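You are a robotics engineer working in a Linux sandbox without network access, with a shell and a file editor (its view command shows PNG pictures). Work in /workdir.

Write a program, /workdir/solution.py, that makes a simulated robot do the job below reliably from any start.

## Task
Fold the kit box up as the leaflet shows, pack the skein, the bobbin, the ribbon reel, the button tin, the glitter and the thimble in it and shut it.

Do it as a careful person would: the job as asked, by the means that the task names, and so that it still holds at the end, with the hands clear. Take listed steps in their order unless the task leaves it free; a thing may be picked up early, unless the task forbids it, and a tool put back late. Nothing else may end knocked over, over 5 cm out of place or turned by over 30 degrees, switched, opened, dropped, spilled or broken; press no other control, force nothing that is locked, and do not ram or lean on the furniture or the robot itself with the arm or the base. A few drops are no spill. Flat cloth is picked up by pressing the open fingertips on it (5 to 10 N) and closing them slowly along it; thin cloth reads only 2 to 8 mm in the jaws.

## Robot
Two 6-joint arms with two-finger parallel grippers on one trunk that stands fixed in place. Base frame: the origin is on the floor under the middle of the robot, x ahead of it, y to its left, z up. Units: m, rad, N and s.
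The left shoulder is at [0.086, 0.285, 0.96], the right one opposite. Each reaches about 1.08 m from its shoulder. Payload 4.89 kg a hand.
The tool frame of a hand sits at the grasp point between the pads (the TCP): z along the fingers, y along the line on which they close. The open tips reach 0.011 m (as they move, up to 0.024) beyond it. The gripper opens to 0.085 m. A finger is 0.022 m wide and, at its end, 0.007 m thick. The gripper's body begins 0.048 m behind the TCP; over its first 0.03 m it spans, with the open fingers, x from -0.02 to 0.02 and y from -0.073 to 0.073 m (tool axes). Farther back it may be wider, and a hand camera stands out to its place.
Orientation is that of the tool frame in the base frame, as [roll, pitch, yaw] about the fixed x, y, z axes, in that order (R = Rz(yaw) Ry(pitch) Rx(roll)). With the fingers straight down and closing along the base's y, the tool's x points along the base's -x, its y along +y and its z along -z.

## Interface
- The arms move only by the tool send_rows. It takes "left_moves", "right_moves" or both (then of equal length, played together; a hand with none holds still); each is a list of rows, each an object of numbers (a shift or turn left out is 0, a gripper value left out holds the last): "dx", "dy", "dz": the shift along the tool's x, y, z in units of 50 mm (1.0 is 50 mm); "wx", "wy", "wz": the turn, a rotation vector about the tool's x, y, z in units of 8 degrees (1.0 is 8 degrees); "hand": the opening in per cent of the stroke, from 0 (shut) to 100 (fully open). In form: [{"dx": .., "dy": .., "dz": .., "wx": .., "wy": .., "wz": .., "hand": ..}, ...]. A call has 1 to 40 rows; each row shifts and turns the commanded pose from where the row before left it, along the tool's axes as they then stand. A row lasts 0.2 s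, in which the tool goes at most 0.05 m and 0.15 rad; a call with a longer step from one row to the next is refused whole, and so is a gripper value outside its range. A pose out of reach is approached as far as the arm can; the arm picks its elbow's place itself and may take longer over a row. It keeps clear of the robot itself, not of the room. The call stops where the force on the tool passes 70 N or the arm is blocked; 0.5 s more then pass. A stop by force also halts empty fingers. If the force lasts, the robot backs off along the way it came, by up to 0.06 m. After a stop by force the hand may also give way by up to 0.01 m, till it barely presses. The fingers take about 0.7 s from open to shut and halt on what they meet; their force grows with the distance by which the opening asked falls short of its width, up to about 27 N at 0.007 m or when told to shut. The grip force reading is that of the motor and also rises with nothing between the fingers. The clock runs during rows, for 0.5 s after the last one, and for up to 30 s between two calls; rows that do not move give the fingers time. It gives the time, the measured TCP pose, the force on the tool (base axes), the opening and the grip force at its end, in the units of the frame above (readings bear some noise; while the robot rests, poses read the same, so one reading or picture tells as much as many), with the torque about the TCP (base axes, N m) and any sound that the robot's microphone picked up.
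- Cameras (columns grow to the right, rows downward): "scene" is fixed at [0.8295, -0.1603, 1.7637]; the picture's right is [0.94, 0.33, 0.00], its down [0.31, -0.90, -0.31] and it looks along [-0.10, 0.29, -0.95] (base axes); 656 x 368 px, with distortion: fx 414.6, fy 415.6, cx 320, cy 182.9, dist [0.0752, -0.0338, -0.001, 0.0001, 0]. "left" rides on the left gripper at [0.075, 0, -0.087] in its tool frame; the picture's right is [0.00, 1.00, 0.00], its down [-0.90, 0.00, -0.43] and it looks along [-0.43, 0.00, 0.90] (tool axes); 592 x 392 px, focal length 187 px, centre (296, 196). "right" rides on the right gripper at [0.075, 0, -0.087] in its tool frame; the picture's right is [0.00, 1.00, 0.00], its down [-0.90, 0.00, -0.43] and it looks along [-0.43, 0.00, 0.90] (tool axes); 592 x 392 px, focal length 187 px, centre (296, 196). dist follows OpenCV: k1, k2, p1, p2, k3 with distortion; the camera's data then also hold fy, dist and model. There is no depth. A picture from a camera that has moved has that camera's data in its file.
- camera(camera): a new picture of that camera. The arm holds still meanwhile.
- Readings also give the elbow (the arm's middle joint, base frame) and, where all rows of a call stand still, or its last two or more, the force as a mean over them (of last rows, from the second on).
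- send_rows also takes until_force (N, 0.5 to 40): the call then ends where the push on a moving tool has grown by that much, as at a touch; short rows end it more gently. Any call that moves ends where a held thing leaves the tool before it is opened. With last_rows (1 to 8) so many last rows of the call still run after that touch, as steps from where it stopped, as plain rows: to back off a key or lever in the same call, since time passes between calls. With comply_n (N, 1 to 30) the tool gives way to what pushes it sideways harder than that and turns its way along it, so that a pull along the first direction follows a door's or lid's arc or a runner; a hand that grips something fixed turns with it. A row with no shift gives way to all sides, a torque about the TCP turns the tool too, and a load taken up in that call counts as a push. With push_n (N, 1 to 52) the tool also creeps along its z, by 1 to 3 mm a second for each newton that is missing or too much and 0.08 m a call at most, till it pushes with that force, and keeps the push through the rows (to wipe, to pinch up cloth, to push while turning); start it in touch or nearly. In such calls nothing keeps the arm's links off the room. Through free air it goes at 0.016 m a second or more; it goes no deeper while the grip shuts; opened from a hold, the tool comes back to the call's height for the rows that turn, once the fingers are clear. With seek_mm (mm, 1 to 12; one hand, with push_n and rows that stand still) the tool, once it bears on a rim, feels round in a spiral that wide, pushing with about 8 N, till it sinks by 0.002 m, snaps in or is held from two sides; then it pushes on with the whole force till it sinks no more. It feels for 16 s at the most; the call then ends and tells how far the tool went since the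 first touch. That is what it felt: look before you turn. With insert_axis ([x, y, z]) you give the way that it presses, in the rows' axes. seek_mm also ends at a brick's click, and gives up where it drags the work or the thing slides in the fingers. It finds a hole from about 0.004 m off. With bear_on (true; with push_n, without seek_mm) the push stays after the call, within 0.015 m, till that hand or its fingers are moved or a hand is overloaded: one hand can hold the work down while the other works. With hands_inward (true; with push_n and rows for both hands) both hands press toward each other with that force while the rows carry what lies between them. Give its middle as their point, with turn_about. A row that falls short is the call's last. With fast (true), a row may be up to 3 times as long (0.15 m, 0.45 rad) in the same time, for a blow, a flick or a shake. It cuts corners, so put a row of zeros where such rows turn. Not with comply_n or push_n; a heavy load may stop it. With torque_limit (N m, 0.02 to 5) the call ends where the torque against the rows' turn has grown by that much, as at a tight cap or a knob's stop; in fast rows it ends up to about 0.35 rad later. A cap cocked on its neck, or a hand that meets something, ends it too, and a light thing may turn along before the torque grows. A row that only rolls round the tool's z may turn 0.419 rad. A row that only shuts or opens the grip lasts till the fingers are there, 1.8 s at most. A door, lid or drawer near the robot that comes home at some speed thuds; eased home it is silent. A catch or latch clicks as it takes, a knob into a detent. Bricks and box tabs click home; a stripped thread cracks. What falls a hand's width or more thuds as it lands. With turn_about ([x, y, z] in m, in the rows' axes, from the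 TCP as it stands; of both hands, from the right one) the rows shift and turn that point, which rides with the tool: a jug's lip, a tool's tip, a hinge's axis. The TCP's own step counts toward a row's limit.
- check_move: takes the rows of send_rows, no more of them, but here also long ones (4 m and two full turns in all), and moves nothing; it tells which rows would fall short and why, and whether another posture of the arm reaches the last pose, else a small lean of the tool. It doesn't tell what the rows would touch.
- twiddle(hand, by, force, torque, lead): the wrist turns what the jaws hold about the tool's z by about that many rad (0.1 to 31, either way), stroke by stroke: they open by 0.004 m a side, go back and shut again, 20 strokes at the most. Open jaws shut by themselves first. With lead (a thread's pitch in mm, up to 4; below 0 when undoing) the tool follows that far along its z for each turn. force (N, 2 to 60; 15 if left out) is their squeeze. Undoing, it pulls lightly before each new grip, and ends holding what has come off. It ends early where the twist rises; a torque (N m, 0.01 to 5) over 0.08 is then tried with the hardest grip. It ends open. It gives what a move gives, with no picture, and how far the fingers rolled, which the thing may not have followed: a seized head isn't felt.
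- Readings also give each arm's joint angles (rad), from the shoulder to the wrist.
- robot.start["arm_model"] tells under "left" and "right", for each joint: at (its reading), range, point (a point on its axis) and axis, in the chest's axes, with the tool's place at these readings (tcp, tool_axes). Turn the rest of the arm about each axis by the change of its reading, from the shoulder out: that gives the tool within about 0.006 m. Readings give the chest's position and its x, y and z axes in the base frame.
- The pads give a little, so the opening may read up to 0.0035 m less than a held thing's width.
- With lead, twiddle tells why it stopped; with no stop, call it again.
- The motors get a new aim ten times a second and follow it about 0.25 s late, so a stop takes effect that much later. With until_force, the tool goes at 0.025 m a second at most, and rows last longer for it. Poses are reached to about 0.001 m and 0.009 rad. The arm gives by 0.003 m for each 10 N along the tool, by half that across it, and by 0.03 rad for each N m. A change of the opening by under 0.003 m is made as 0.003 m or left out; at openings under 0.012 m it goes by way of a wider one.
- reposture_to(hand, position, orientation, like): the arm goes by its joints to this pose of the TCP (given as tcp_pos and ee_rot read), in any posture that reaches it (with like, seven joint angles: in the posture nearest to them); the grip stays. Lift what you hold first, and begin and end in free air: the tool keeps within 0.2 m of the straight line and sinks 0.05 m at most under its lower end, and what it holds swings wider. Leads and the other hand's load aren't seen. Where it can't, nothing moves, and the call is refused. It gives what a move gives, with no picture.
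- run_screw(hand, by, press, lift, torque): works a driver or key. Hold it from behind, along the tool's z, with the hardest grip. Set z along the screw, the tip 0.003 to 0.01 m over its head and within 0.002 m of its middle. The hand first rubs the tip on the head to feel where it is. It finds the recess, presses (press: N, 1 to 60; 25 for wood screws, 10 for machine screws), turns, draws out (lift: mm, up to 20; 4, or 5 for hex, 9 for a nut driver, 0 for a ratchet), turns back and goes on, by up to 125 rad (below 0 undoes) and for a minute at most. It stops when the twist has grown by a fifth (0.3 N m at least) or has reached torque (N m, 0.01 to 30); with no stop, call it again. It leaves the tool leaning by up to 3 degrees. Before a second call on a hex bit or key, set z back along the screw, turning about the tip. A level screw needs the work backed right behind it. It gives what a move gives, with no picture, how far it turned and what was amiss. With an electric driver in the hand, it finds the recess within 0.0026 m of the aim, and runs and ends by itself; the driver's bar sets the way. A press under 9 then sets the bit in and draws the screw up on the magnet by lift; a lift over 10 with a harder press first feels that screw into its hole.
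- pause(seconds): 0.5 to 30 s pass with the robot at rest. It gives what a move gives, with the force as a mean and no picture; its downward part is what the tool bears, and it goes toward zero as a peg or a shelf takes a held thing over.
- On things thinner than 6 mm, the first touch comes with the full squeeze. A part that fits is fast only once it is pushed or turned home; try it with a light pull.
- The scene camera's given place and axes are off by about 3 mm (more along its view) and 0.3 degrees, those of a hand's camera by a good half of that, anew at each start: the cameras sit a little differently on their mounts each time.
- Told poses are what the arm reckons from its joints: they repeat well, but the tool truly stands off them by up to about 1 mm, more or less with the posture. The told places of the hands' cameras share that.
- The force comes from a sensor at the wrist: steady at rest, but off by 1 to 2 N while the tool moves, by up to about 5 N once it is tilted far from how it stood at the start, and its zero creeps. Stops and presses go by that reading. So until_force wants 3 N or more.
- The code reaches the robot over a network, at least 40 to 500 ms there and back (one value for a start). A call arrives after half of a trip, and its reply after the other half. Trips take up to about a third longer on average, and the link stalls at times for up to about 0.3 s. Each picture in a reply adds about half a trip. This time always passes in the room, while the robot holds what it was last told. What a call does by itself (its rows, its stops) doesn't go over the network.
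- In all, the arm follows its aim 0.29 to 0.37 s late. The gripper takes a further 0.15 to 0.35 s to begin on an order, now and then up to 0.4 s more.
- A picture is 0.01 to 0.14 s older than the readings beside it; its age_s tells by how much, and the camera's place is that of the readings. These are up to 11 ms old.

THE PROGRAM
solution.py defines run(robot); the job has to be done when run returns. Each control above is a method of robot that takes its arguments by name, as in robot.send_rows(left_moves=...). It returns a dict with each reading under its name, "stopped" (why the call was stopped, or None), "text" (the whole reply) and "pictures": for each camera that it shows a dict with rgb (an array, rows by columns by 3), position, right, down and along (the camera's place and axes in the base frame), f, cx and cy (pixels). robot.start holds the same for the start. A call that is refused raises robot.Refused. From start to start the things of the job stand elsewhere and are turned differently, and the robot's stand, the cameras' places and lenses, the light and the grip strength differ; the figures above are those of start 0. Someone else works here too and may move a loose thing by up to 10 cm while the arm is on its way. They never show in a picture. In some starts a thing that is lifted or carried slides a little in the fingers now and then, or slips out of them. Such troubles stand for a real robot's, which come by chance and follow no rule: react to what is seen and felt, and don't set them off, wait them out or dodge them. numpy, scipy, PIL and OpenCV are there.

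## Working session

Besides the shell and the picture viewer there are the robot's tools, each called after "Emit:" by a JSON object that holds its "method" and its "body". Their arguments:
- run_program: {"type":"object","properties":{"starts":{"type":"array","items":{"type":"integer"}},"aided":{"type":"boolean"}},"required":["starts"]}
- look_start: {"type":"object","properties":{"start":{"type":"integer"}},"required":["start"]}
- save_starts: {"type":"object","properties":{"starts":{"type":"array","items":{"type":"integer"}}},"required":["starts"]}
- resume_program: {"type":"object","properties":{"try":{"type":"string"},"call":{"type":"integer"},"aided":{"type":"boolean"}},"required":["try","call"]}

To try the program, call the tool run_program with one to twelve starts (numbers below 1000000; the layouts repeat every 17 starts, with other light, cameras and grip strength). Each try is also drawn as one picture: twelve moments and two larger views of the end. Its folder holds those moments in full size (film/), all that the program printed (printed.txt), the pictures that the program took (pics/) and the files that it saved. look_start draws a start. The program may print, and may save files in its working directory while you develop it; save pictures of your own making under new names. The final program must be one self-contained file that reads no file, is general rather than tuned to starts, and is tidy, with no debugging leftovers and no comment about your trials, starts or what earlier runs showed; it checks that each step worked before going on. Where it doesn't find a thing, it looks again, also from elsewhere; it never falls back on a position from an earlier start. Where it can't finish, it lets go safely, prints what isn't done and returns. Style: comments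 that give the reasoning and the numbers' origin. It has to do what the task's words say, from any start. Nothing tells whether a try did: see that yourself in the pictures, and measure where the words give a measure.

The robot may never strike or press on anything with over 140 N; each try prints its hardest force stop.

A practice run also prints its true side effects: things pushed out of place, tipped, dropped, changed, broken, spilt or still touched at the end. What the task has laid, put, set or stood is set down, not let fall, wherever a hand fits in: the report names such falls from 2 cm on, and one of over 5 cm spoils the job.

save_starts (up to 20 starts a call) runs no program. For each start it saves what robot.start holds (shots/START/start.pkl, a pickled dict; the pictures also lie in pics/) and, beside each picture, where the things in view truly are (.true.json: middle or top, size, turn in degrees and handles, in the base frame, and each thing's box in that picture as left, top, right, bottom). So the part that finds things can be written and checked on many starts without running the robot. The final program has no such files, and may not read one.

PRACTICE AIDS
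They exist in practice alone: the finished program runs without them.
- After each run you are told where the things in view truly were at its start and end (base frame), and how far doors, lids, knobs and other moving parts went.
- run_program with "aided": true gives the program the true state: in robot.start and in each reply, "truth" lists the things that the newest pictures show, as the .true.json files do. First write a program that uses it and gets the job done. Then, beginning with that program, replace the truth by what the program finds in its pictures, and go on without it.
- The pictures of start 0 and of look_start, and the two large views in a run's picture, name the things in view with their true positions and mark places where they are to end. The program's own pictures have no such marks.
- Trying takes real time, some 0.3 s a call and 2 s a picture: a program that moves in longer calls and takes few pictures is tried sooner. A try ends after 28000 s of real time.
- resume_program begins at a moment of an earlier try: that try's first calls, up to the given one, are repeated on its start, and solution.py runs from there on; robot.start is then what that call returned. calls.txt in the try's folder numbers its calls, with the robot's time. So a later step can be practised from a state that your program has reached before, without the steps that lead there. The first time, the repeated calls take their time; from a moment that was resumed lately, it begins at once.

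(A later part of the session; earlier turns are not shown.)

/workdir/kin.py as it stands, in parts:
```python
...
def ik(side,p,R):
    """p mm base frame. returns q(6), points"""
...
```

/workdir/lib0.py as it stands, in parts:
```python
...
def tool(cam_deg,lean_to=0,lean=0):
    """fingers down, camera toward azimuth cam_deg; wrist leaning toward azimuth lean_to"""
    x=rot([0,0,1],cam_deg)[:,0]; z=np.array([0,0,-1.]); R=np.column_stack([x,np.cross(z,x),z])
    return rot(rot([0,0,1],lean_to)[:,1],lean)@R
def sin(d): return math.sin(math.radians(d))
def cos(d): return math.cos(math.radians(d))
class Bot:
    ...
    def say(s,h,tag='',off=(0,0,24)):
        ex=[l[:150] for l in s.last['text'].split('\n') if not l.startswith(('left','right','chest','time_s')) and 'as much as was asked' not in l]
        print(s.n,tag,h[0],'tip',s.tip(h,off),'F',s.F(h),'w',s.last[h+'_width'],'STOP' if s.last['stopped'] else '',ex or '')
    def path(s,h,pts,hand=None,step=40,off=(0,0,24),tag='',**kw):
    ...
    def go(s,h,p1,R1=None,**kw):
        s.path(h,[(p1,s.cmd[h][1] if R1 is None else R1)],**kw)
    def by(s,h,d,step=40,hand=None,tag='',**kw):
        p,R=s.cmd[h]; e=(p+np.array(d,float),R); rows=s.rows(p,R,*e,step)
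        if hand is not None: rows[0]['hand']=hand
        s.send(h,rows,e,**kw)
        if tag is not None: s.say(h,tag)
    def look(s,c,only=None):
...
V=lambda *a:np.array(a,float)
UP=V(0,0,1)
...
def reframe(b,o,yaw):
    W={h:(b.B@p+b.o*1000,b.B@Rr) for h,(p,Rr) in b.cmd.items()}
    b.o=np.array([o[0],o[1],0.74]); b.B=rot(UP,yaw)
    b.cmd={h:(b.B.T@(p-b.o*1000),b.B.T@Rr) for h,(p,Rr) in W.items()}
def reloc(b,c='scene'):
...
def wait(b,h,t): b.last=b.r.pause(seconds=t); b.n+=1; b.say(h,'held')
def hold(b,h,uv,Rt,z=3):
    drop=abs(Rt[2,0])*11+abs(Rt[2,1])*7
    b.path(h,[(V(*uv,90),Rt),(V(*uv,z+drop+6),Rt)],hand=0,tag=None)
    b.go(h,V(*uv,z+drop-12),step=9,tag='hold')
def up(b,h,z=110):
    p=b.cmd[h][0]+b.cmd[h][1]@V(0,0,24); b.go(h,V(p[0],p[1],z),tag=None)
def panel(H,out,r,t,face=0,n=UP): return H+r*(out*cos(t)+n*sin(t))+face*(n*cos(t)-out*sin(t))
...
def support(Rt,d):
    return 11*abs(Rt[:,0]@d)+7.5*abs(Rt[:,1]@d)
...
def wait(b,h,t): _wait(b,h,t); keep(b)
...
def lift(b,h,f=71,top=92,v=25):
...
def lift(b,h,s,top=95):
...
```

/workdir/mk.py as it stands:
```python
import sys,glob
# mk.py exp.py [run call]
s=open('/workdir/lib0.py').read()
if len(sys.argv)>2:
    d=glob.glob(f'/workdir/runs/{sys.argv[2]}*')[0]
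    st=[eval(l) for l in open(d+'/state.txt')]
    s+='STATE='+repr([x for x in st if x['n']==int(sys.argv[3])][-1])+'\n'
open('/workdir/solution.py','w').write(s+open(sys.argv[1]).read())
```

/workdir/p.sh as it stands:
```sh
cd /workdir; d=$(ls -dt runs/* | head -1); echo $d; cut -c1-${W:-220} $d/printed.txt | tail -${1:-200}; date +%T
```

View /workdir/tmp/a.png

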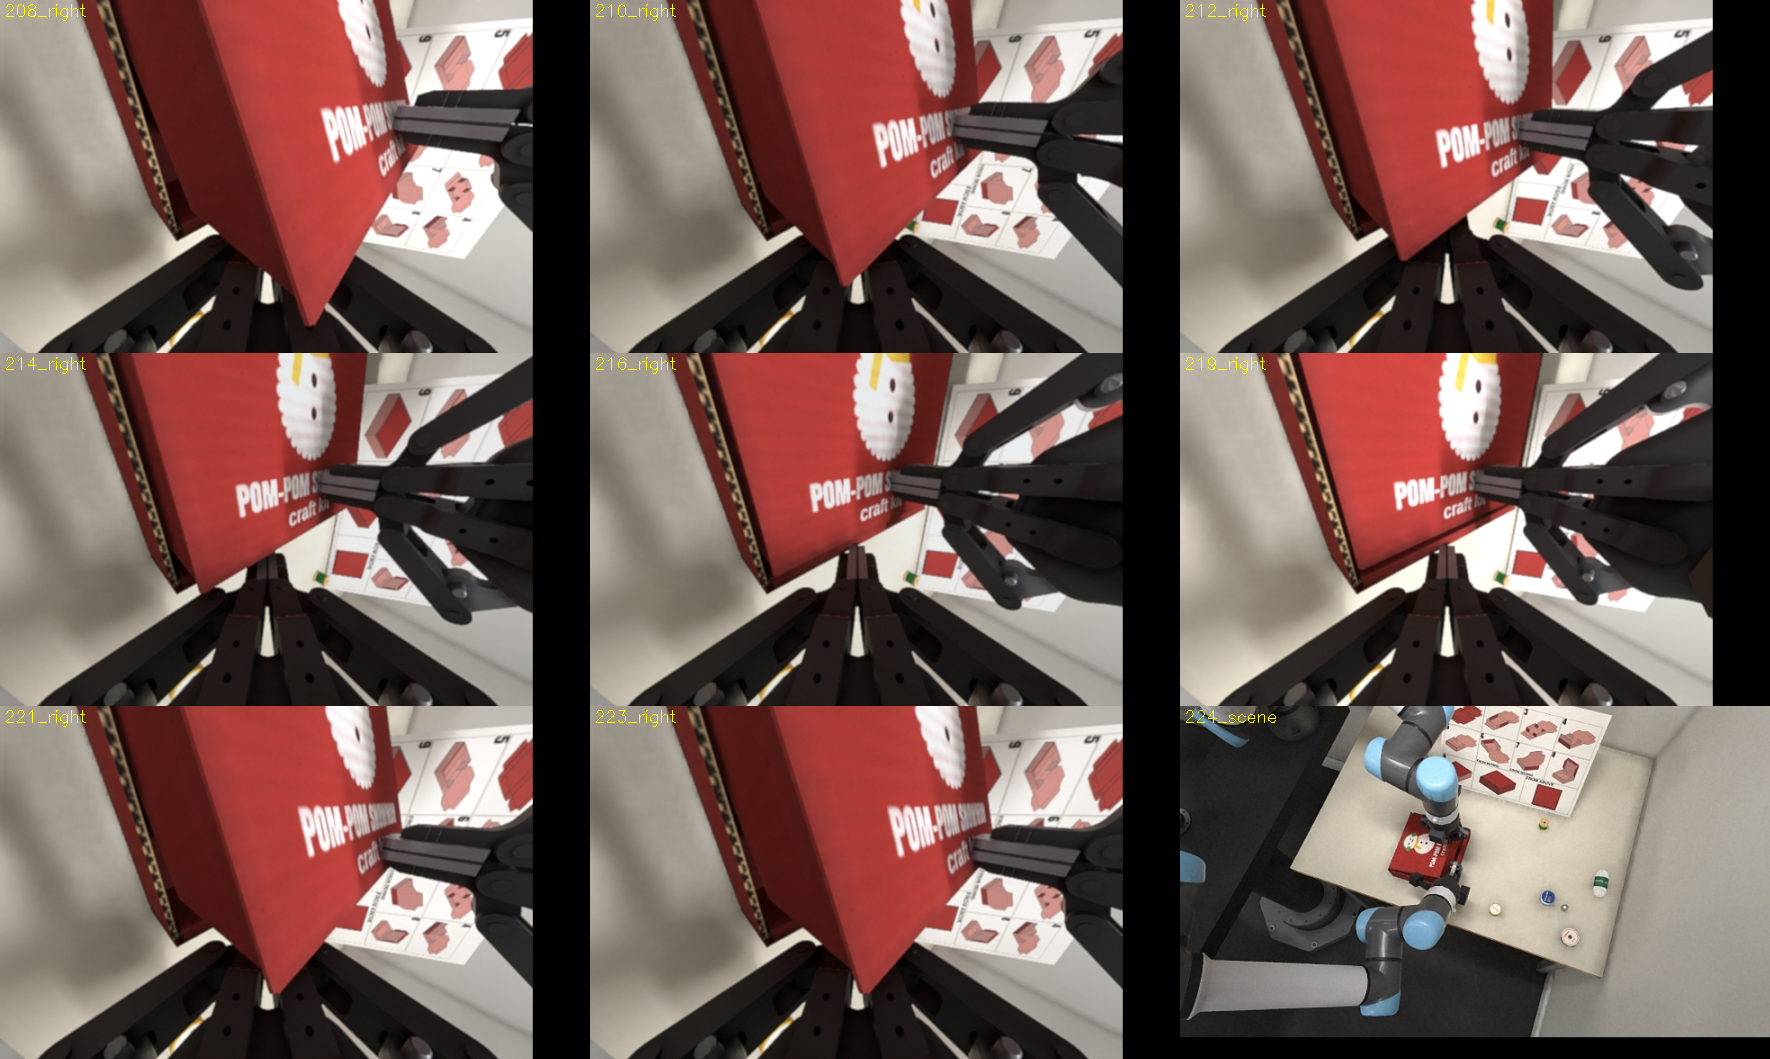

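```bash
cd /workdir && cat >> lib0.py <<'EOF'
def shut(b,X,Y,vx=45,vy=-35,f0=71):
    Rt=tool(90); off=V(0,7*np.sign(Rt[0,1]),24); Hb=V(-86.5,vx,1.5); Hl=V(-86.5,vx,53); m=V(-1,0,0)
    b.path(X,[(V(-310,vx,220),Rt),V(-310,vx,75)]+[panel(Hb,m,216,p)-UP*22 for p in range(30,91,6)]+[panel(Hl,m,140,p,-1.5) for p in (96,102,110,118,126,134)],off=off,hand=0,step=25,tag='p134'); b.look(Y)
    Ry=tool(0,-60,22)
    b.path(Y,[V(100,-45,80),V(150,-80,110),(V(150,vy,140),Ry)],tag='free'); b.look(Y)
    b.path(X,[(panel(Hl,m,120,142,-1.5),tool(90,120,10)),(panel(Hl,m,90,152,-1.5),tool(90,120,22))],off=off,step=15,tag='p152'); b.look(Y)
    offy=V(-11,0,24); Hy=V(-86.5,vy,53)
    def at(e,f,r=22,gap=0):
        K=panel(Hy,-m,163,e); return panel(K,-m,r,e-f,1.5+gap)
    b.path(Y,[at(28,f0,gap=25),at(28,f0),at(24,f0+3)],off=offy,step=12,tag='on flap'); b.look(Y)
    Rb=tool(90,120,10)
    b.path(X,[panel(Hl,m,70,152,-25),(V(-105,10,85),Rb),V(-105,10,40),V(-89,10,40)],off=off,step=20,tag='backstop'); b.look(Y)
    for grp in (((21,80),(19,90)),((18,97),(17,103)),((14,103),),((11,103),),((9,100),)):
        b.path(Y,[at(e,f,r=22 if e>12 else 20) for e,f in grp],off=offy,step=8,tag=f'tuck{grp[-1]}',); b.say(X); b.look(Y)
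    b.by(Y,[25,0,5],tag='let go'); b.look(Y); wait(b,Y,2); b.look(Y)
    b.path(Y,[V(105,vy,120),V(50,vy,120),V(50,vy,80)],tag='above')
    for z in (66,58,54,52):
        b.path(Y,[V(50,vy,z+2)],step=8,tag=f'z{z}'); b.look(Y)
    wait(b,Y,3)
    b.by(Y,[0,0,50],tag='up'); b.look(Y)
    b.by(X,[-25,0,0],tag='away'); b.by(X,[-20,0,60],tag=None); b.look(X); b.look(Y); wait(b,Y,10); b.look(Y); b.look(X)
EOF
cat > e.py <<'EOF'
def run(robot):
    b=Bot(robot); b.only=('wing','flap','lid','back wall')
    reframe(b,(0.599,0.161),0.8)
    b.go(R,[-260,-130,130],tool(180,180,20),tag=None)
    b.go(L,[-100,120,140],tool(135,100,15),tag=None)
    hold(b,L,(0,0),tool(90,100,20))
    lift(b,R,-1,88)
    up(b,L,140); b.go(L,[-250,140,220],tool(90),tag=None)
    b.path(R,[V(-150,-180,200),(V(96,-80,130),tool(0,-90,45))],tag=None)
    reloc(b,'scene')
    b.path(R,[V(94,-30,70),V(94,-25,48)],hand=0,step=8,tag='front hold')
    shut(b,L,R)
    b.look('scene')
EOF
python3 mk.py e.py 023 128
```

```text
(no output)
```

Emit:
{"method": "resume_program", "body": {"try": "runs/023_start0", "call": 128, "aided": true}}

```text
start 0: the program ran to its end; ended at 347 s after 68 calls; force stops 0; side effects: none; picture: runs/026_start0/film.png
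truly, at the start (base frame, m): kit box middle [0.626, 0.231, 0.741], turned 103.0 degrees; skein middle [1.079, 0.239, 0.756], turned -86.0 degrees; kit box inside top [0.625, 0.231, 0.743], turned 103.0 degrees; bobbin middle [0.88, 0.362, 0.753], turned 143.0 degrees; ribbon reel middle [1.035, 0.065, 0.749], turned 67.0 degrees; button tin middle [0.951, 0.15, 0.75], turned -91.0 degrees; glitter middle [0.825, 0.07, 0.752], turned -24.0 degrees; thimble middle [1.004, 0.141, 0.751], turned 42.0 degrees; leaflet middle [0.735, 0.502, 0.873], turned 2.0 degrees; kit box left back ear middle [0.544, 0.092, 0.741], turned to 0.0 degrees (shut 90.0, open 0.0); kit box right side middle [0.6, 0.345, 0.741], turned to 0.0 degrees (shut 90.0, open 0.0); kit box left lid wing middle [0.433, 0.077, 0.741], turned to 0.0 degrees (shut 90.0, open 0.0); kit box right front ear middle [0.71, 0.371, 0.741], turned to -0.0 degrees (shut 90.0, open 0.0); kit box right back ear middle [0.491, 0.32, 0.741], turned to 0.0 degrees (shut 90.0, open 0.0); kit box left side middle [0.653, 0.117, 0.741], turned to 0.0 degrees (shut 90.0, open 0.0); kit box front wall middle [0.736, 0.257, 0.741], turned to -0.0 degrees (shut 90.0, open 0.0)
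truly, at the end (base frame, m): kit box middle [0.871, 0.117, 0.741], turned 78.0 degrees; skein middle [1.079, 0.239, 0.756], turned -86.0 degrees; kit box inside top [0.87, 0.117, 0.743], turned 78.0 degrees; bobbin middle [0.88, 0.362, 0.753], turned 143.0 degrees; ribbon reel middle [1.035, 0.065, 0.749], turned 67.0 degrees; button tin middle [0.988, 0.139, 0.75], turned -83.0 degrees; glitter middle [0.961, 0.038, 0.752], turned 16.0 degrees; thimble middle [1.019, 0.139, 0.751], turned 48.0 degrees; kit box left lid wing middle [0.66, 0.074, 0.823], turned to 88.4 degrees (shut 90.0, open 0.0); kit box lid flap middle [0.606, 0.176, 0.862], turned to 71.7 degrees (shut 90.0, open 0.0); kit box lid middle [0.672, 0.161, 0.804], turned to -0.9 degrees (shut 90.0, open 0.0); kit box left back ear middle [0.776, 0.073, 0.767], turned to 88.8 degrees (shut 90.0, open 0.0); kit box back wall middle [0.765, 0.141, 0.754], turned to 28.6 degrees (shut 90.0, open 0.0); kit box right lid wing middle [0.697, 0.244, 0.823], turned to 91.4 degrees (shut 90.0, open 0.0); kit box left side middle [0.852, 0.027, 0.767], turned to 89.1 degrees (shut 90.0, open 0.0); kit box right back ear middle [0.805, 0.197, 0.767], turned to 91.6 degrees (shut 90.0, open 0.0)
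truly, parts that move: kit box left back ear turns from 90 (shut) to 0 (open) degrees: 0 at the start, 0 to 88.8 on the way, 88.8 at the end; kit box right side turns from 90 (shut) to 0 (open) degrees: 0 at the start, 0 to 89.1 on the way, 89.1 at the end; kit box left lid wing turns from 90 (shut) to 0 (open) degrees: 0 at the start, 0 to 90 on the way, 88.4 at the end; kit box right front ear turns from 90 (shut) to 0 (open) degrees: -0 at the start, -0 to -0 on the way, -0 at the end; kit box right back ear turns from 90 (shut) to 0 (open) degrees: 0 at the start, 0 to 92.1 on the way, 91.6 at the end; kit box left side turns from 90 (shut) to 0 (open) degrees: 0 at the start, 0 to 89.1 on the way, 89.1 at the end; kit box front wall turns from 90 (shut) to 0 (open) degrees: -0 at the start, -0 to 89.4 on the way, 89.4 at the end; kit box right lid wing turns from 90 (shut) to 0 (open) degrees: 91.6 at the start, 91.4 to 91.6 on the way, 91.4 at the end
ook right BOX [260.2 -62.5   1. ] y78.0 t0; back wall=29; left lid wing=88; lid flap=72; lid=-1; right lid wing=91
171 tuck(9, 100) r tip [ 49.2 -99.2 117.2] F [0.5 0.4 1.4] w 0.0  
171  l tip [-96.3  10.7  39. ] F [-1.   0.   1.2] w 0.0  
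172   look right BOX [260.2 -62.5   1. ] y78.0 t0; back wall=29; left lid wing=88; lid flap=72; lid=-1; right lid wing=91
173 let go r tip [ 82.3 -89.9 126.6] F [0.9 0.6 0.8] w 0.0  
174   look right BOX [260.2 -62.5   1. ] y78.0 t0; back wall=29; left lid wing=88; lid flap=72; lid=-1; right lid wing=91
175 held r tip [ 82.3 -89.9 126.8] F [1.2 0.6 0.8] w 0.0  
176   look right BOX [260.2 -62.5   1. ] y78.0 t0; back wall=29; left lid wing=88; lid flap=72; lid=-1; right lid wing=91
177 above r tip [  22.3 -110.6  133.1] F [0.9 0.8 1.3] w 0.0  
178 z66 r tip [  23.7 -108.2  121.4] F [1.  0.4 1.2] w 0.0  
179   look right BOX [260.2 -62.5   1. ] y78.0 t0; back wall=29; left lid wing=88; lid flap=72; lid=-1; right lid wing=91
180 z58 r tip [  24.6 -106.7  114.1] F [0.7 0.4 1.3] w 0.0  
181   look right BOX [260.2 -62.5   1. ] y78.0 t0; back wall=29; left lid wing=88; lid flap=72; lid=-1; right lid wing=91
182 z54 r tip [  25.1 -105.4  110. ] F [0.8 0.6 1.5] w 0.0  
183   look right BOX [260.2 -62.5   1. ] y78.0 t0; back wall=29; left lid wing=88; lid flap=72; lid=-1; right lid wing=91
184 z52 r tip [  25.4 -105.5  107.9] F [0.8 0.7 1.3] w 0.0  
185   look right BOX [260.2 -62.5   1. ] y78.0 t0; back wall=29; left lid wing=88; lid flap=72; lid=-1; right lid wing=91
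186 held r tip [  25.4 -105.5  107.9] F [0.7 0.9 1.3] w 0.0  
187 up r tip [  19.4 -115.9  156.5] F [0.5 1.  0.3] w 0.0  
188   look right BOX [260.2 -62.5   1. ] y78.0 t0; back wall=29; left lid wing=88; lid flap=72; lid=-1; right lid wing=91
189 away l tip [-120.9   11.2   39.2] F [-0.2 -0.4  0.8] w 0.0  
191   look left BOX [260.2 -62.5   1. ] y78.0 t0; back wall=29; left lid wing=88; lid flap=72; lid=-1; right lid wing=91
192   look right BOX [260.2 -62.5   1. ] y78.0 t0; back wall=29; left lid wing=88; lid flap=72; lid=-1; right lid wing=91
193 held r tip [  19.1 -115.5  156.3] F [1.  0.8 1.3] w 0.0  
194   look right BOX [260.2 -62.5   1. ] y78.0 t0; back wall=29; left lid wing=88; lid flap=72; lid=-1; right lid wing=91
195   look left BOX [260.2 -62.5   1. ] y78.0 t0; back wall=29; left lid wing=88; lid flap=72; lid=-1; right lid wing=91
196   look scene BOX [260.2 -62.5   1. ] y78.0 t0; back wall=29; left lid wing=88; lid flap=72; lid=-1; right lid wing=91
```

```bash
cd /workdir && ./p.sh 100
```

```text
runs/026_start0
132 hold l tip [-0.2  0.8  5.7] F [-7.3 -0.1 28.5] w 0.0  
133 at wing r tip [-224.8  -86.9   18.7] F [-0.  -0.7  1.6] w 0.034  
134 grip r tip [-223.9  -86.9   18.6] F [ 1.4 -0.8  1.2] w 0.0032  
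135 phi30 r tip [-197.7  -87.    84.1] F [ 3.6  1.7 -5.6] w 0.0028  
136   look right BOX [0. 0. 1.] y91.0 t0; left lid wing=90; lid=2
137 phi60 r tip [-141.7  -87.3  128.7] F [-0.4 -1.  -5.2] w 0.0028  
138   look right BOX [0. 0. 1.] y91.0 t0; back wall=59; left lid wing=90; lid=1
139 phi88 r tip [-78.2 -92.8 141.7] F [-10.8 -17.4   1.9] w 0.0048  ['the left forearm leant on something, up to 17 N']
140   look right BOX [12.1  9.8  1. ] y100.0 t0; back wall=80; left lid wing=86
141 held r tip [-77.4 -93.2 141.5] F [ -9.9 -17.4   0.6] w 0.0044  ['the left forearm leant on something, up to 13 N']
142   look scene BOX [12.1  9.8  1. ] y100.0 t0; back wall=80; left lid wing=85
143 back r tip [-168.7  -86.1  110.4] F [ 11.8   3.5 -15.9] w 0.0032  ['the left forearm leant on something, up to 17 N']
144   look right BOX [8.1 6.9 3. ] y93.0 t1; back wall=48; left lid wing=87
145 open r tip [-167.4  -86.6  110.1] F [ 0.2 -0.2  0.6] w 0.0428  
146 off r tip [-158.7  -86.9  194.7] F [-0.2 -0.1  0. ] w 0.0428  
147   look right BOX [9.1 5.9 1. ] y93.0 t0; back wall=32
151   look scene BOX [9.1 5.9 1. ] y93.0 t0; lid flap=71; right lid wing=91
frame [608.1 167.1] 2.7
152 front hold r tip [ 56.4 -83.6 124. ] F [1.1 1.5 1. ] w 0.0  
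153 p134 l tip [  9.4  45.2 154.1] F [-1.3  0.2  0.3] w 0.0  
154   look right BOX [244.6 -54.7   1. ] y79.0 t0; back wall=36; left lid wing=89; lid flap=77; right lid wing=91
155 free r tip [108.8 -96.7 210.2] F [0.8 0.8 1. ] w 0.0  
156   look right BOX [246.5 -55.8   1. ] y78.0 t0; back wall=35; left lid wing=88; lid flap=75; right lid wing=91
157 p152 l tip [-7.4 45.5 96.6] F [-0.9 -0.3  1.3] w 0.0  
158   look right BOX [260.2 -62.5   1. ] y78.0 t0; back wall=29; left lid wing=88; lid flap=72; lid=-1; right lid wing=91
159 on flap r tip [  45.2 -108.4  160.7] F [1.  0.9 1.1] w 0.0  
160   look right BOX [260.2 -62.5   1. ] y78.0 t0; back wall=29; left lid wing=88; lid flap=72; lid=-1; right lid wing=91
161 backstop l tip [-89.4  10.7  39.5] F [-1.1 -0.3  1.1] w 0.0  
162   look right BOX [260.2 -62.5   1. ] y78.0 t0; back wall=29; left lid wing=88; lid flap=72; lid=-1; right lid wing=91
163 tuck(19, 90) r tip [  46.5 -104.7  143.7] F [0.8 0.4 1.4] w 0.0  
163  l tip [-96.3  10.7  39. ] F [-1.   0.   1.2] w 0.0  
164   look right BOX [260.2 -62.5   1. ] y78.0 t0; back wall=29; left lid wing=88; lid flap=72; lid=-1; right lid wing=91
165 tuck(17, 103) r tip [  43.3 -104.4  136.5] F [1.4 0.7 1.1] w 0.0  
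165  l tip [-96.3  10.7  39. ] F [-1.4  0.2  1. ] w 0.0  
166   look right BOX [260.2 -62.5   1. ] y78.0 t0; back wall=29; left lid wing=88; lid flap=72; lid=-1; right lid wing=91
167 tuck(14, 103) r tip [  45.6 -102.4  128.3] F [1.  0.8 1. ] w 0.0  
167  l tip [-96.3  10.7  39. ] F [-1.2 -0.   1. ] w 0.0  
168   look right BOX [260.2 -62.5   1. ] y78.0 t0; back wall=29; left lid wing=88; lid flap=72; lid=-1; right lid wing=91
169 tuck(11, 103) r tip [  47.8 -101.   122.3] F [0.9 0.6 1.1] w 0.0  
169  l tip [-96.3  10.7  39. ] F [-1.   0.   0.8] w 0.0  
170   look right BOX [260.2 -62.5   1. ] y78.0 t0; back wall=29; left lid wing=88; lid flap=72; lid=-1; right lid wing=91
171 tuck(9, 100) r tip [ 49.2 -99.2 117.2] F [0.5 0.4 1.4] w 0.0  
171  l tip [-96.3  10.7  39. ] F [-1.   0.   1.2] w 0.0  
172   look right BOX [260.2 -62.5   1. ] y78.0 t0; back wall=29; left lid wing=88; lid flap=72; lid=-1; right lid wing=91
173 let go r tip [ 82.3 -89.9 126.6] F [0.9 0.6 0.8] w 0.0  
174   look right BOX [260.2 -62.5   1. ] y78.0 t0; back wall=29; left lid wing=88; lid flap=72; lid=-1; right lid wing=91
175 held r tip [ 82.3 -89.9 126.8] F [1.2 0.6 0.8] w 0.0  
176   look right BOX [260.2 -62.5   1. ] y78.0 t0; back wall=29; left lid wing=88; lid flap=72; lid=-1; right lid wing=91
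177 above r tip [  22.3 -110.6  133.1] F [0.9 0.8 1.3] w 0.0  
178 z66 r tip [  23.7 -108.2  121.4] F [1.  0.4 1.2] w 0.0  
179   look right BOX [260.2 -62.5   1. ] y78.0 t0; back wall=29; left lid wing=88; lid flap=72; lid=-1; right lid wing=91
180 z58 r tip [  24.6 -106.7  114.1] F [0.7 0.4 1.3] w 0.0  
181   look right BOX [260.2 -62.5   1. ] y78.0 t0; back wall=29; left lid wing=88; lid flap=72; lid=-1; right lid wing=91
182 z54 r tip [  25.1 -105.4  110. ] F [0.8 0.6 1.5] w 0.0  
183   look right BOX [260.2 -62.5   1. ] y78.0 t0; back wall=29; left lid wing=88; lid flap=72; lid=-1; right lid wing=91
184 z52 r tip [  25.4 -105.5  107.9] F [0.8 0.7 1.3] w 0.0  
185   look right BOX [260.2 -62.5   1. ] y78.0 t0; back wall=29; left lid wing=88; lid flap=72; lid=-1; right lid wing=91
186 held r tip [  25.4 -105.5  107.9] F [0.7 0.9 1.3] w 0.0  
187 up r tip [  19.4 -115.9  156.5] F [0.5 1.  0.3] w 0.0  
188   look right BOX [260.2 -62.5   1. ] y78.0 t0; back wall=29; left lid wing=88; lid flap=72; lid=-1; right lid wing=91
189 away l tip [-120.9   11.2   39.2] F [-0.2 -0.4  0.8] w 0.0  
191   look left BOX [260.2 -62.5   1. ] y78.0 t0; back wall=29; left lid wing=88; lid flap=72; lid=-1; right lid wing=91
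192   look right BOX [260.2 -62.5   1. ] y78.0 t0; back wall=29; left lid wing=88; lid flap=72; lid=-1; right lid wing=91
193 held r tip [  19.1 -115.5  156.3] F [1.  0.8 1.3] w 0.0  
194   look right BOX [260.2 -62.5   1. ] y78.0 t0; back wall=29; left lid wing=88; lid flap=72; lid=-1; right lid wing=91
195   look left BOX [260.2 -62.5   1. ] y78.0 t0; back wall=29; left lid wing=88; lid flap=72; lid=-1; right lid wing=91
196   look scene BOX [260.2 -62.5   1. ] y78.0 t0; back wall=29; left lid wing=88; lid flap=72; lid=-1; right lid wing=91
00:00:21
```

```bash
cd /workdir && sed -n '145,156p' runs/026_start0/calls.txt | cut -c1-400; python3 - <<'EOF'
import sys; sys.path.insert(0,'/workdir')
exec(open('lib0.py').read())
from kin import ik
st=[eval(l) for l in open('runs/026_start0/state.txt')]
for s in st:
    if s['n'] in (139,146,149,150,152):
        B=np.array(s['B']); o=np.array(s['o'])*1000
        for h,(p,r) in s['cmd'].items():
            q=ik(h,B@np.array(p)+o,B@np.array(r)); print(s['n'],h,np.round(p),None if q is None else np.round(np.degrees(q)))
EOF
```

```text
145 279.9 s send_rows
146 281.2 s send_rows
147 281.3 s camera
148 282.9 s send_rows
149 285.2 s send_rows
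150 291.8 s send_rows
151 291.9 s camera
152 293.5 s send_rows
153 300.1 s send_rows
154 300.1 s camera
155 302.1 s send_rows
156 302.3 s camera
139 left [-1.  8. 18.] [  4.  34. 116. 155.  71. -84.]
139 right [-56. -87. 154.] [27. 62. 35. 46. 69. 17.]
146 left [-1.  8. 18.] [  4.  34. 116. 155.  71. -84.]
146 right [-154.  -87.  217.] [ 37.  24.  87. 103.  84.  36.]
149 left [-250.  140.  244.] [ -2. -27. 134. 107.  90. -92.]
149 right [-154.  -87.  217.] [ 37.  24.  87. 103.  84.  36.]
150 left [-250.  140.  244.] [ -2. -27. 134. 107.  90. -92.]
150 right [ 96. -97. 147.] [  15.   43.   84.  141.   47. -160.]
152 left [-255.  143.  244.] [ -2. -27. 134. 107.  90. -92.]
152 right [ 93. -42.  65.] [  20.   55.   77.  150.   48. -154.]
```

View /workdir/runs/026_start0/film.png

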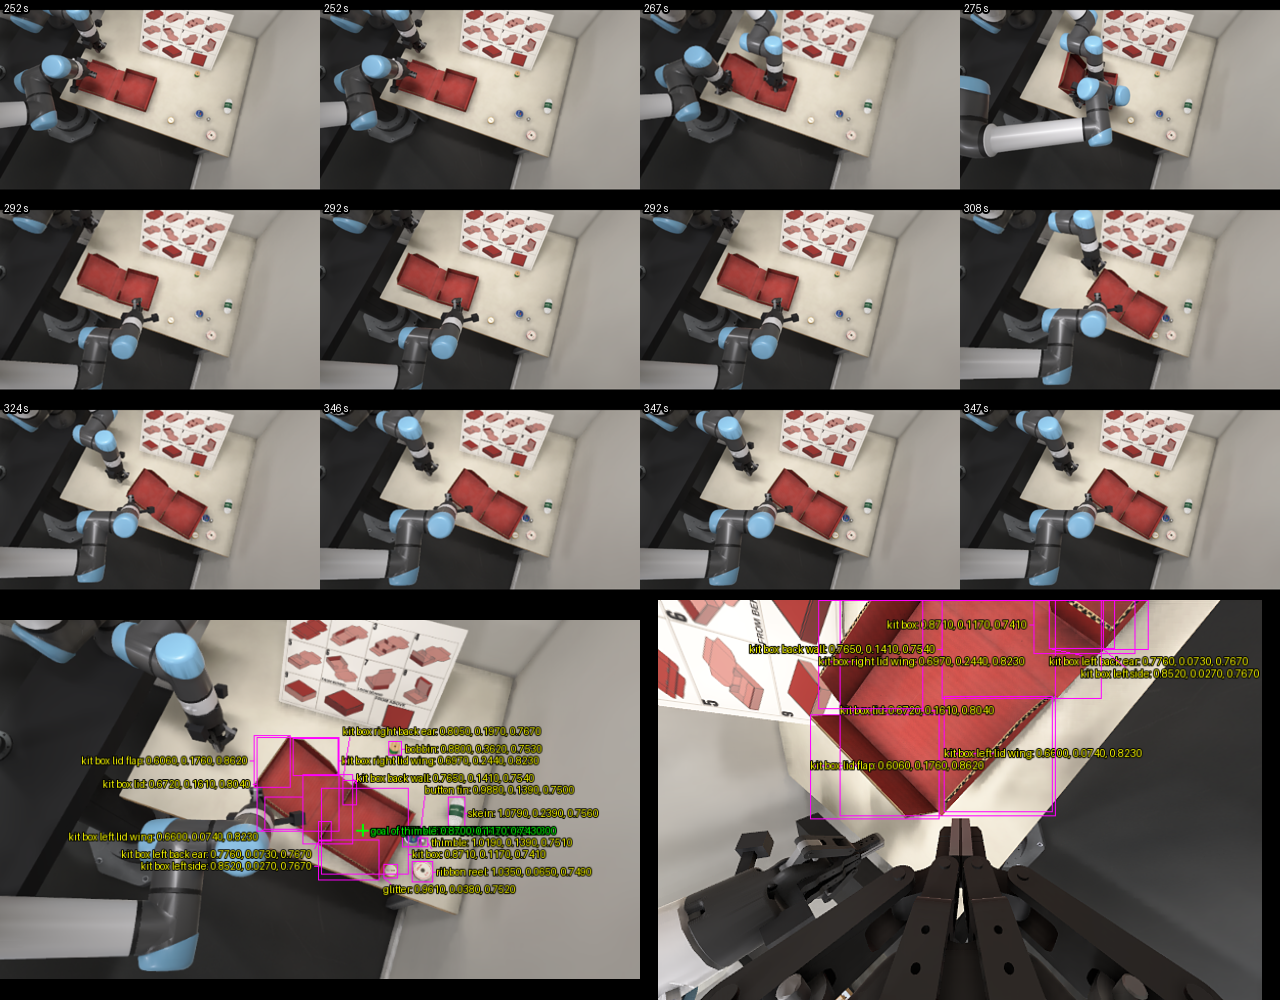

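```bash
cd /workdir && cat > e.py <<'EOF'
def run(robot):
    b=Bot(robot); b.only=('wing','flap','lid','back wall')
    b.path(R,[V(-150,-180,200),(V(0,-160,160),tool(-90,-90,20)),(V(96,-80,130),tool(0,-90,45))],tag='round')
    reloc(b,'scene')
    b.path(R,[V(94,-30,70),V(94,-25,48)],hand=0,step=8,tag='front hold')
    shut(b,L,R)
    b.look('scene')
EOF
python3 - <<'EOF'
import sys; sys.path.insert(0,'/workdir')
exec(open('/workdir/lib0.py').read())
from kin import ik
for c in (180,-135,-90,-45,0):
    Rt=tool(c,-90,30); print(c,np.round(np.degrees(ik('right',V(700,100,850),Rt))))
EOF
```

```text
180 [ 22.  47.  75. 134.  62.  25.]
-135 [ 22.  47.  75. 134.  62. -20.]
-90 [ 22.  47.  75. 134.  62. -65.]
-45 [  22.   47.   75.  134.   62. -110.]
0 [  22.   47.   75.  134.   62. -155.]
```

```bash
cd /workdir && python3 mk.py e.py 026 149
```

```text
(no output)
```

Emit:
{"method": "resume_program", "body": {"try": "runs/026_start0", "call": 149, "aided": true}}

```text
start 0: the program ran to its end; ended at 347 s after 47 calls; force stops 0; side effects: kit box lid is still touched; picture: runs/027_start0/film.png
truly, at the start (base frame, m): kit box middle [0.626, 0.231, 0.741], turned 103.0 degrees; skein middle [1.079, 0.239, 0.756], turned -86.0 degrees; kit box inside top [0.625, 0.231, 0.743], turned 103.0 degrees; bobbin middle [0.88, 0.362, 0.753], turned 143.0 degrees; ribbon reel middle [1.035, 0.065, 0.749], turned 67.0 degrees; button tin middle [0.951, 0.15, 0.75], turned -91.0 degrees; glitter middle [0.825, 0.07, 0.752], turned -24.0 degrees; thimble middle [1.004, 0.141, 0.751], turned 42.0 degrees; leaflet middle [0.735, 0.502, 0.873], turned 2.0 degrees; kit box left back ear middle [0.544, 0.092, 0.741], turned to 0.0 degrees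 (shut 90.0, open 0.0); kit box right side middle [0.6, 0.345, 0.741], turned to 0.0 degrees (shut 90.0, open 0.0); kit box left lid wing middle [0.433, 0.077, 0.741], turned to 0.0 degrees (shut 90.0, open 0.0); kit box right front ear middle [0.71, 0.371, 0.741], turned to -0.0 degrees (shut 90.0, open 0.0); kit box right back ear middle [0.491, 0.32, 0.741], turned to 0.0 degrees (shut 90.0, open 0.0); kit box left side middle [0.653, 0.117, 0.741], turned to 0.0 degrees (shut 90.0, open 0.0); kit box front wall middle [0.736, 0.257, 0.741], turned to -0.0 degrees (shut 90.0, open 0.0)
truly, at the end (base frame, m): kit box middle [0.637, 0.166, 0.741], turned 87.0 degrees; skein middle [1.079, 0.239, 0.756], turned -86.0 degrees; kit box inside top [0.636, 0.166, 0.743], turned 87.0 degrees; bobbin middle [0.88, 0.362, 0.753], turned 143.0 degrees; ribbon reel middle [1.035, 0.065, 0.749], turned 67.0 degrees; button tin middle [0.951, 0.15, 0.75], turned -91.0 degrees; glitter middle [0.825, 0.07, 0.752], turned -24.0 degrees; thimble middle [1.004, 0.141, 0.751], turned 42.0 degrees; kit box lid middle [0.52, 0.172, 0.862], turned to 40.7 degrees (shut 90.0, open 0.0); kit box wall top middle [0.721, 0.162, 0.793], turned to 87.2 degrees (shut 90.0, open 0.0); kit box right lid wing middle [0.544, 0.257, 0.865], turned to 91.4 degrees (shut 90.0, open 0.0); kit box left lid wing middle [0.536, 0.083, 0.865], turned to 88.7 degrees (shut 90.0, open 0.0); kit box left side middle [0.633, 0.074, 0.767], turned to 89.1 degrees (shut 90.0, open 0.0); kit box lid flap middle [0.542, 0.171, 0.95], turned to 71.9 degrees (shut 90.0, open 0.0); kit box inner wall middle [0.717, 0.163, 0.768], turned to 92.0 degrees (shut 90.0, open 0.0); kit box front wall middle [0.724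, 0.162, 0.767], turned to 89.4 degrees (shut 90.0, open 0.0)
truly, parts that move: kit box left back ear turns from 90 (shut) to 0 (open) degrees: 0 at the start, 0 to 90.1 on the way, 90 at the end; kit box right side turns from 90 (shut) to 0 (open) degrees: 0 at the start, 0 to 89.1 on the way, 89.1 at the end; kit box left lid wing turns from 90 (shut) to 0 (open) degrees: 0 at the start, 0 to 90 on the way, 88.7 at the end; kit box right front ear turns from 90 (shut) to 0 (open) degrees: -0 at the start, -0 to -0 on the way, -0 at the end; kit box right back ear turns from 90 (shut) to 0 (open) degrees: 0 at the start, 0 to 92.1 on the way, 91.6 at the end; kit box left side turns from 90 (shut) to 0 (open) degrees: 0 at the start, 0 to 89.1 on the way, 89.1 at the end; kit box front wall turns from 90 (shut) to 0 (open) degrees: -0 at the start, -0 to 89.5 on the way, 89.4 at the end; kit box right lid wing turns from 90 (shut) to 0 (open) degrees: 91.6 at the start, 91.4 to 91.6 on the way, 91.4 at the end
3) r tip [ 72.9 -36.   79.7] F [2.3 0.2 1.6] w 0.0  
165  l tip [-96.5  10.8  39.2] F [-2.8  0.2  0.7] w 0.0  
166   look right BOX [2.9 0.8 1. ] y89.0 t0; back wall=90; lid flap=101; lid=68
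167 tuck(14, 103) r tip [ 74.5 -35.7  71.5] F [2.  0.5 1.9] w 0.0  
167  l tip [-96.6  10.8  39.2] F [-2.4  0.1  0.6] w 0.0  
168   look right BOX [2.9 0.8 1. ] y89.0 t0; back wall=90; lid flap=101; lid=70
169 tuck(11, 103) r tip [ 75.1 -35.6  64.7] F [1.3 0.  1.6] w 0.0  
169  l tip [-96.6  10.8  39.2] F [-2.8 -0.1  0.8] w 0.0  
170   look right BOX [2.9 0.8 1. ] y89.0 t0; back wall=90; lid flap=101; lid=72
171 tuck(9, 100) r tip [ 76.1 -35.4  58.7] F [ 1.7 -0.1  1.5] w 0.0  
171  l tip [-96.5  10.8  39.2] F [-2.4 -0.3  0.2] w 0.0  
172   look right BOX [2.9 0.8 1. ] y89.0 t0; back wall=90; lid flap=100; lid=74
173 let go r tip [111.7 -35.5  61.4] F [0.8 0.6 1.1] w 0.0  
174   look right BOX [28.8 -2.5  1. ] y88.0 t0; back wall=67; lid=47
175 held r tip [111.6 -35.5  61.5] F [0.3 0.3 1.1] w 0.0  
176   look right BOX [28.8 -2.5  1. ] y88.0 t0; back wall=67; lid=47
177 above r tip [ 50.7 -35.4  80.2] F [1.2 1.  2. ] w 0.0  
178 z66 r tip [ 50.6 -35.7  68.4] F [1.3 0.4 2. ] w 0.0  
179   look right BOX [29.8 -2.5  1. ] y88.0 t0; back wall=61; lid=56
180 z58 r tip [ 50.7 -36.   60.8] F [1.3 0.4 2.3] w 0.0  
181   look right BOX [28.8 -2.5  1. ] y88.0 t0; back wall=59; lid=59
182 z54 r tip [ 50.9 -36.1  57. ] F [1.6 0.1 2.6] w 0.0  
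183   look right BOX [28.8 -2.5  1. ] y88.0 t0; back wall=58; lid=60
184 z52 r tip [ 50.9 -36.3  54.9] F [1.4 0.2 2.6] w 0.0  
185   look right BOX [28.8 -2.5  1. ] y88.0 t0; back wall=58; lid=61
186 held r tip [ 50.9 -36.3  54.9] F [1.2 0.2 2.5] w 0.0  
187 up r tip [ 50.3 -36.4 104.2] F [0.6 0.4 0.4] w 0.0  
188   look right BOX [28.8 -2.5  1. ] y87.0 t0; back wall=60; left lid wing=89; lid flap=72; lid=56
189 away l tip [-120.8   10.7   39.3] F [-1.2  0.2  0.9] w 0.0  
191   look left BOX [28.8 -2.5  1. ] y87.0 t0; left lid wing=89; lid flap=72; lid=41; right lid wing=91
192   look right BOX [28.8 -2.5  1. ] y87.0 t0; left lid wing=89; lid flap=72; lid=41; right lid wing=91
193 held r tip [ 50.3 -36.2 104.3] F [0.5 0.4 0.9] w 0.0  
194   look right BOX [28.8 -2.5  1. ] y87.0 t0; left lid wing=89; lid flap=72; lid=41; right lid wing=91
195   look left BOX [28.8 -2.5  1. ] y87.0 t0; left lid wing=89; lid flap=72; lid=41; right lid wing=91
196   look scene BOX [28.8 -2.5  1. ] y87.0 t0; left lid wing=89; lid flap=72; lid=41; right lid wing=91
```

```bash
cd /workdir && ./p.sh 100
```

```text
runs/027_start0
150 round r tip [ 96.2 -80.6 131.5] F [1.2 1.2 1.2] w 0.0428  
151   look scene BOX [9.1 5.9 1. ] y93.0 t0; lid flap=71; lid=-2; right lid wing=91
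frame [608.1 167.1] 2.7
152 front hold r tip [ 95.2 -26.7  55.8] F [-0.4 -1.8 16.3] w 0.0  
153 p134 l tip [  9.6  44.8 154.4] F [-1.   0.3  1.1] w 0.0  
154   look right BOX [1.9 0.8 2. ] y93.0 t0; left lid wing=89; lid flap=72; lid=42; right lid wing=91
155 free r tip [150.2 -35.5 140.7] F [0.8 0.6 0.4] w 0.0  
156   look right BOX [5.9 0.6 1. ] y90.0 t0; left lid wing=89; lid flap=72; lid=40; right lid wing=91
157 p152 l tip [-7.9 45.2 97. ] F [-1.  -0.5  3.3] w 0.0  
158   look right BOX [ 5.9 -0.4  1. ] y90.0 t0; back wall=90; left lid wing=89; lid flap=71; lid=59; right lid wing=91
159 on flap r tip [ 78.4 -35.8 103.4] F [0.9 0.7 1.6] w 0.0  
160   look right BOX [0.9 0.9 1. ] y90.0 t0; lid flap=78; lid=63; right lid wing=91
161 backstop l tip [-89.6  10.7  39.3] F [-1.9 -0.2  0.2] w 0.0  
162   look right BOX [2.9 0.8 2. ] y89.0 t0; back wall=90; lid flap=83; lid=61
163 tuck(19, 90) r tip [ 76.9 -35.7  86.2] F [ 1.9 -0.4  2. ] w 0.0  
163  l tip [-96.5  10.8  39.2] F [-2.6  0.4  0.6] w 0.0  
164   look right BOX [3.  1.8 1. ] y89.0 t0; back wall=90; lid flap=93; lid=66
165 tuck(17, 103) r tip [ 72.9 -36.   79.7] F [2.3 0.2 1.6] w 0.0  
165  l tip [-96.5  10.8  39.2] F [-2.8  0.2  0.7] w 0.0  
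166   look right BOX [2.9 0.8 1. ] y89.0 t0; back wall=90; lid flap=101; lid=68
167 tuck(14, 103) r tip [ 74.5 -35.7  71.5] F [2.  0.5 1.9] w 0.0  
167  l tip [-96.6  10.8  39.2] F [-2.4  0.1  0.6] w 0.0  
168   look right BOX [2.9 0.8 1. ] y89.0 t0; back wall=90; lid flap=101; lid=70
169 tuck(11, 103) r tip [ 75.1 -35.6  64.7] F [1.3 0.  1.6] w 0.0  
169  l tip [-96.6  10.8  39.2] F [-2.8 -0.1  0.8] w 0.0  
170   look right BOX [2.9 0.8 1. ] y89.0 t0; back wall=90; lid flap=101; lid=72
171 tuck(9, 100) r tip [ 76.1 -35.4  58.7] F [ 1.7 -0.1  1.5] w 0.0  
171  l tip [-96.5  10.8  39.2] F [-2.4 -0.3  0.2] w 0.0  
172   look right BOX [2.9 0.8 1. ] y89.0 t0; back wall=90; lid flap=100; lid=74
173 let go r tip [111.7 -35.5  61.4] F [0.8 0.6 1.1] w 0.0  
174   look right BOX [28.8 -2.5  1. ] y88.0 t0; back wall=67; lid=47
175 held r tip [111.6 -35.5  61.5] F [0.3 0.3 1.1] w 0.0  
176   look right BOX [28.8 -2.5  1. ] y88.0 t0; back wall=67; lid=47
177 above r tip [ 50.7 -35.4  80.2] F [1.2 1.  2. ] w 0.0  
178 z66 r tip [ 50.6 -35.7  68.4] F [1.3 0.4 2. ] w 0.0  
179   look right BOX [29.8 -2.5  1. ] y88.0 t0; back wall=61; lid=56
180 z58 r tip [ 50.7 -36.   60.8] F [1.3 0.4 2.3] w 0.0  
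181   look right BOX [28.8 -2.5  1. ] y88.0 t0; back wall=59; lid=59
182 z54 r tip [ 50.9 -36.1  57. ] F [1.6 0.1 2.6] w 0.0  
183   look right BOX [28.8 -2.5  1. ] y88.0 t0; back wall=58; lid=60
184 z52 r tip [ 50.9 -36.3  54.9] F [1.4 0.2 2.6] w 0.0  
185   look right BOX [28.8 -2.5  1. ] y88.0 t0; back wall=58; lid=61
186 held r tip [ 50.9 -36.3  54.9] F [1.2 0.2 2.5] w 0.0  
187 up r tip [ 50.3 -36.4 104.2] F [0.6 0.4 0.4] w 0.0  
188   look right BOX [28.8 -2.5  1. ] y87.0 t0; back wall=60; left lid wing=89; lid flap=72; lid=56
189 away l tip [-120.8   10.7   39.3] F [-1.2  0.2  0.9] w 0.0  
191   look left BOX [28.8 -2.5  1. ] y87.0 t0; left lid wing=89; lid flap=72; lid=41; right lid wing=91
192   look right BOX [28.8 -2.5  1. ] y87.0 t0; left lid wing=89; lid flap=72; lid=41; right lid wing=91
193 held r tip [ 50.3 -36.2 104.3] F [0.5 0.4 0.9] w 0.0  
194   look right BOX [28.8 -2.5  1. ] y87.0 t0; left lid wing=89; lid flap=72; lid=41; right lid wing=91
195   look left BOX [28.8 -2.5  1. ] y87.0 t0; left lid wing=89; lid flap=72; lid=41; right lid wing=91
196   look scene BOX [28.8 -2.5  1. ] y87.0 t0; left lid wing=89; lid flap=72; lid=41; right lid wing=91
00:02:42
```

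```bash
cd /workdir && cat >> lib0.py <<'EOF'
def tuck(b,X,Y,vx=15,vy=-10,f0=71,a=42):
    Rx=tool(90,150,18); off=V(0,7*np.sign(tool(90)[0,1]),24); Hl=V(-86.5,vx,53); m=V(-1,0,0)
    def lid(a,e):
        n=V(-sin(e),0,cos(e)); return (panel(Hl,-m,a,e,1.5+support(Rx,n)),Rx)
    b.path(X,[lid(90,28),lid(60,23),lid(a,19)],step=15,tag='slid'); wait(b,X,1); b.look(Y)
    offy=V(-11,0,24); Hy=V(-86.5,vy,53); Ry=tool(0,-50,22)
    def at(e,f,r=31,gap=0):
        K=panel(Hy,-m,163,e); return (panel(K,-m,r,e-f,1.5+gap),Ry)
    b.path(Y,[at(19,f0,gap=25)],off=offy,step=22,tag='near flap'); wait(b,Y,1); b.look(Y)
    for f in (80,92,104):
        b.path(Y,[at(19,f)],off=offy,step=8,tag=f'f{f}'); wait(b,Y,1); b.say(X); b.look(Y)
    for e in (15,11,7):
        b.path(X,[lid(a,e)],step=3,tag=f'e{e}'); b.say(Y); b.look(Y)
    b.by(Y,[25,0,5],tag='let go'); wait(b,X,1); b.look(Y)
    for e in (3,0,-3):
        b.path(X,[lid(a,e)],step=3,tag=f'e{e}'); b.look(Y)
    b.path(X,[lid(80,-2),lid(130,-1.5)],step=15,tag='slid'); wait(b,X,5); b.look(Y)
    b.by(X,[0,0,8],step=2,tag='up'); b.look(Y)
    b.by(X,[0,0,50],step=8,tag='up'); b.look(Y); wait(b,X,10); b.look(Y); b.look(X)
EOF
cat > e.py <<'EOF'
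def run(robot):
    b=Bot(robot); b.only=('wing','flap','lid','back wall')
    reloc(b,R)
    tuck(b,L,R)
    b.look('scene')
EOF
python3 mk.py e.py 027 158
```

```text
(no output)
```

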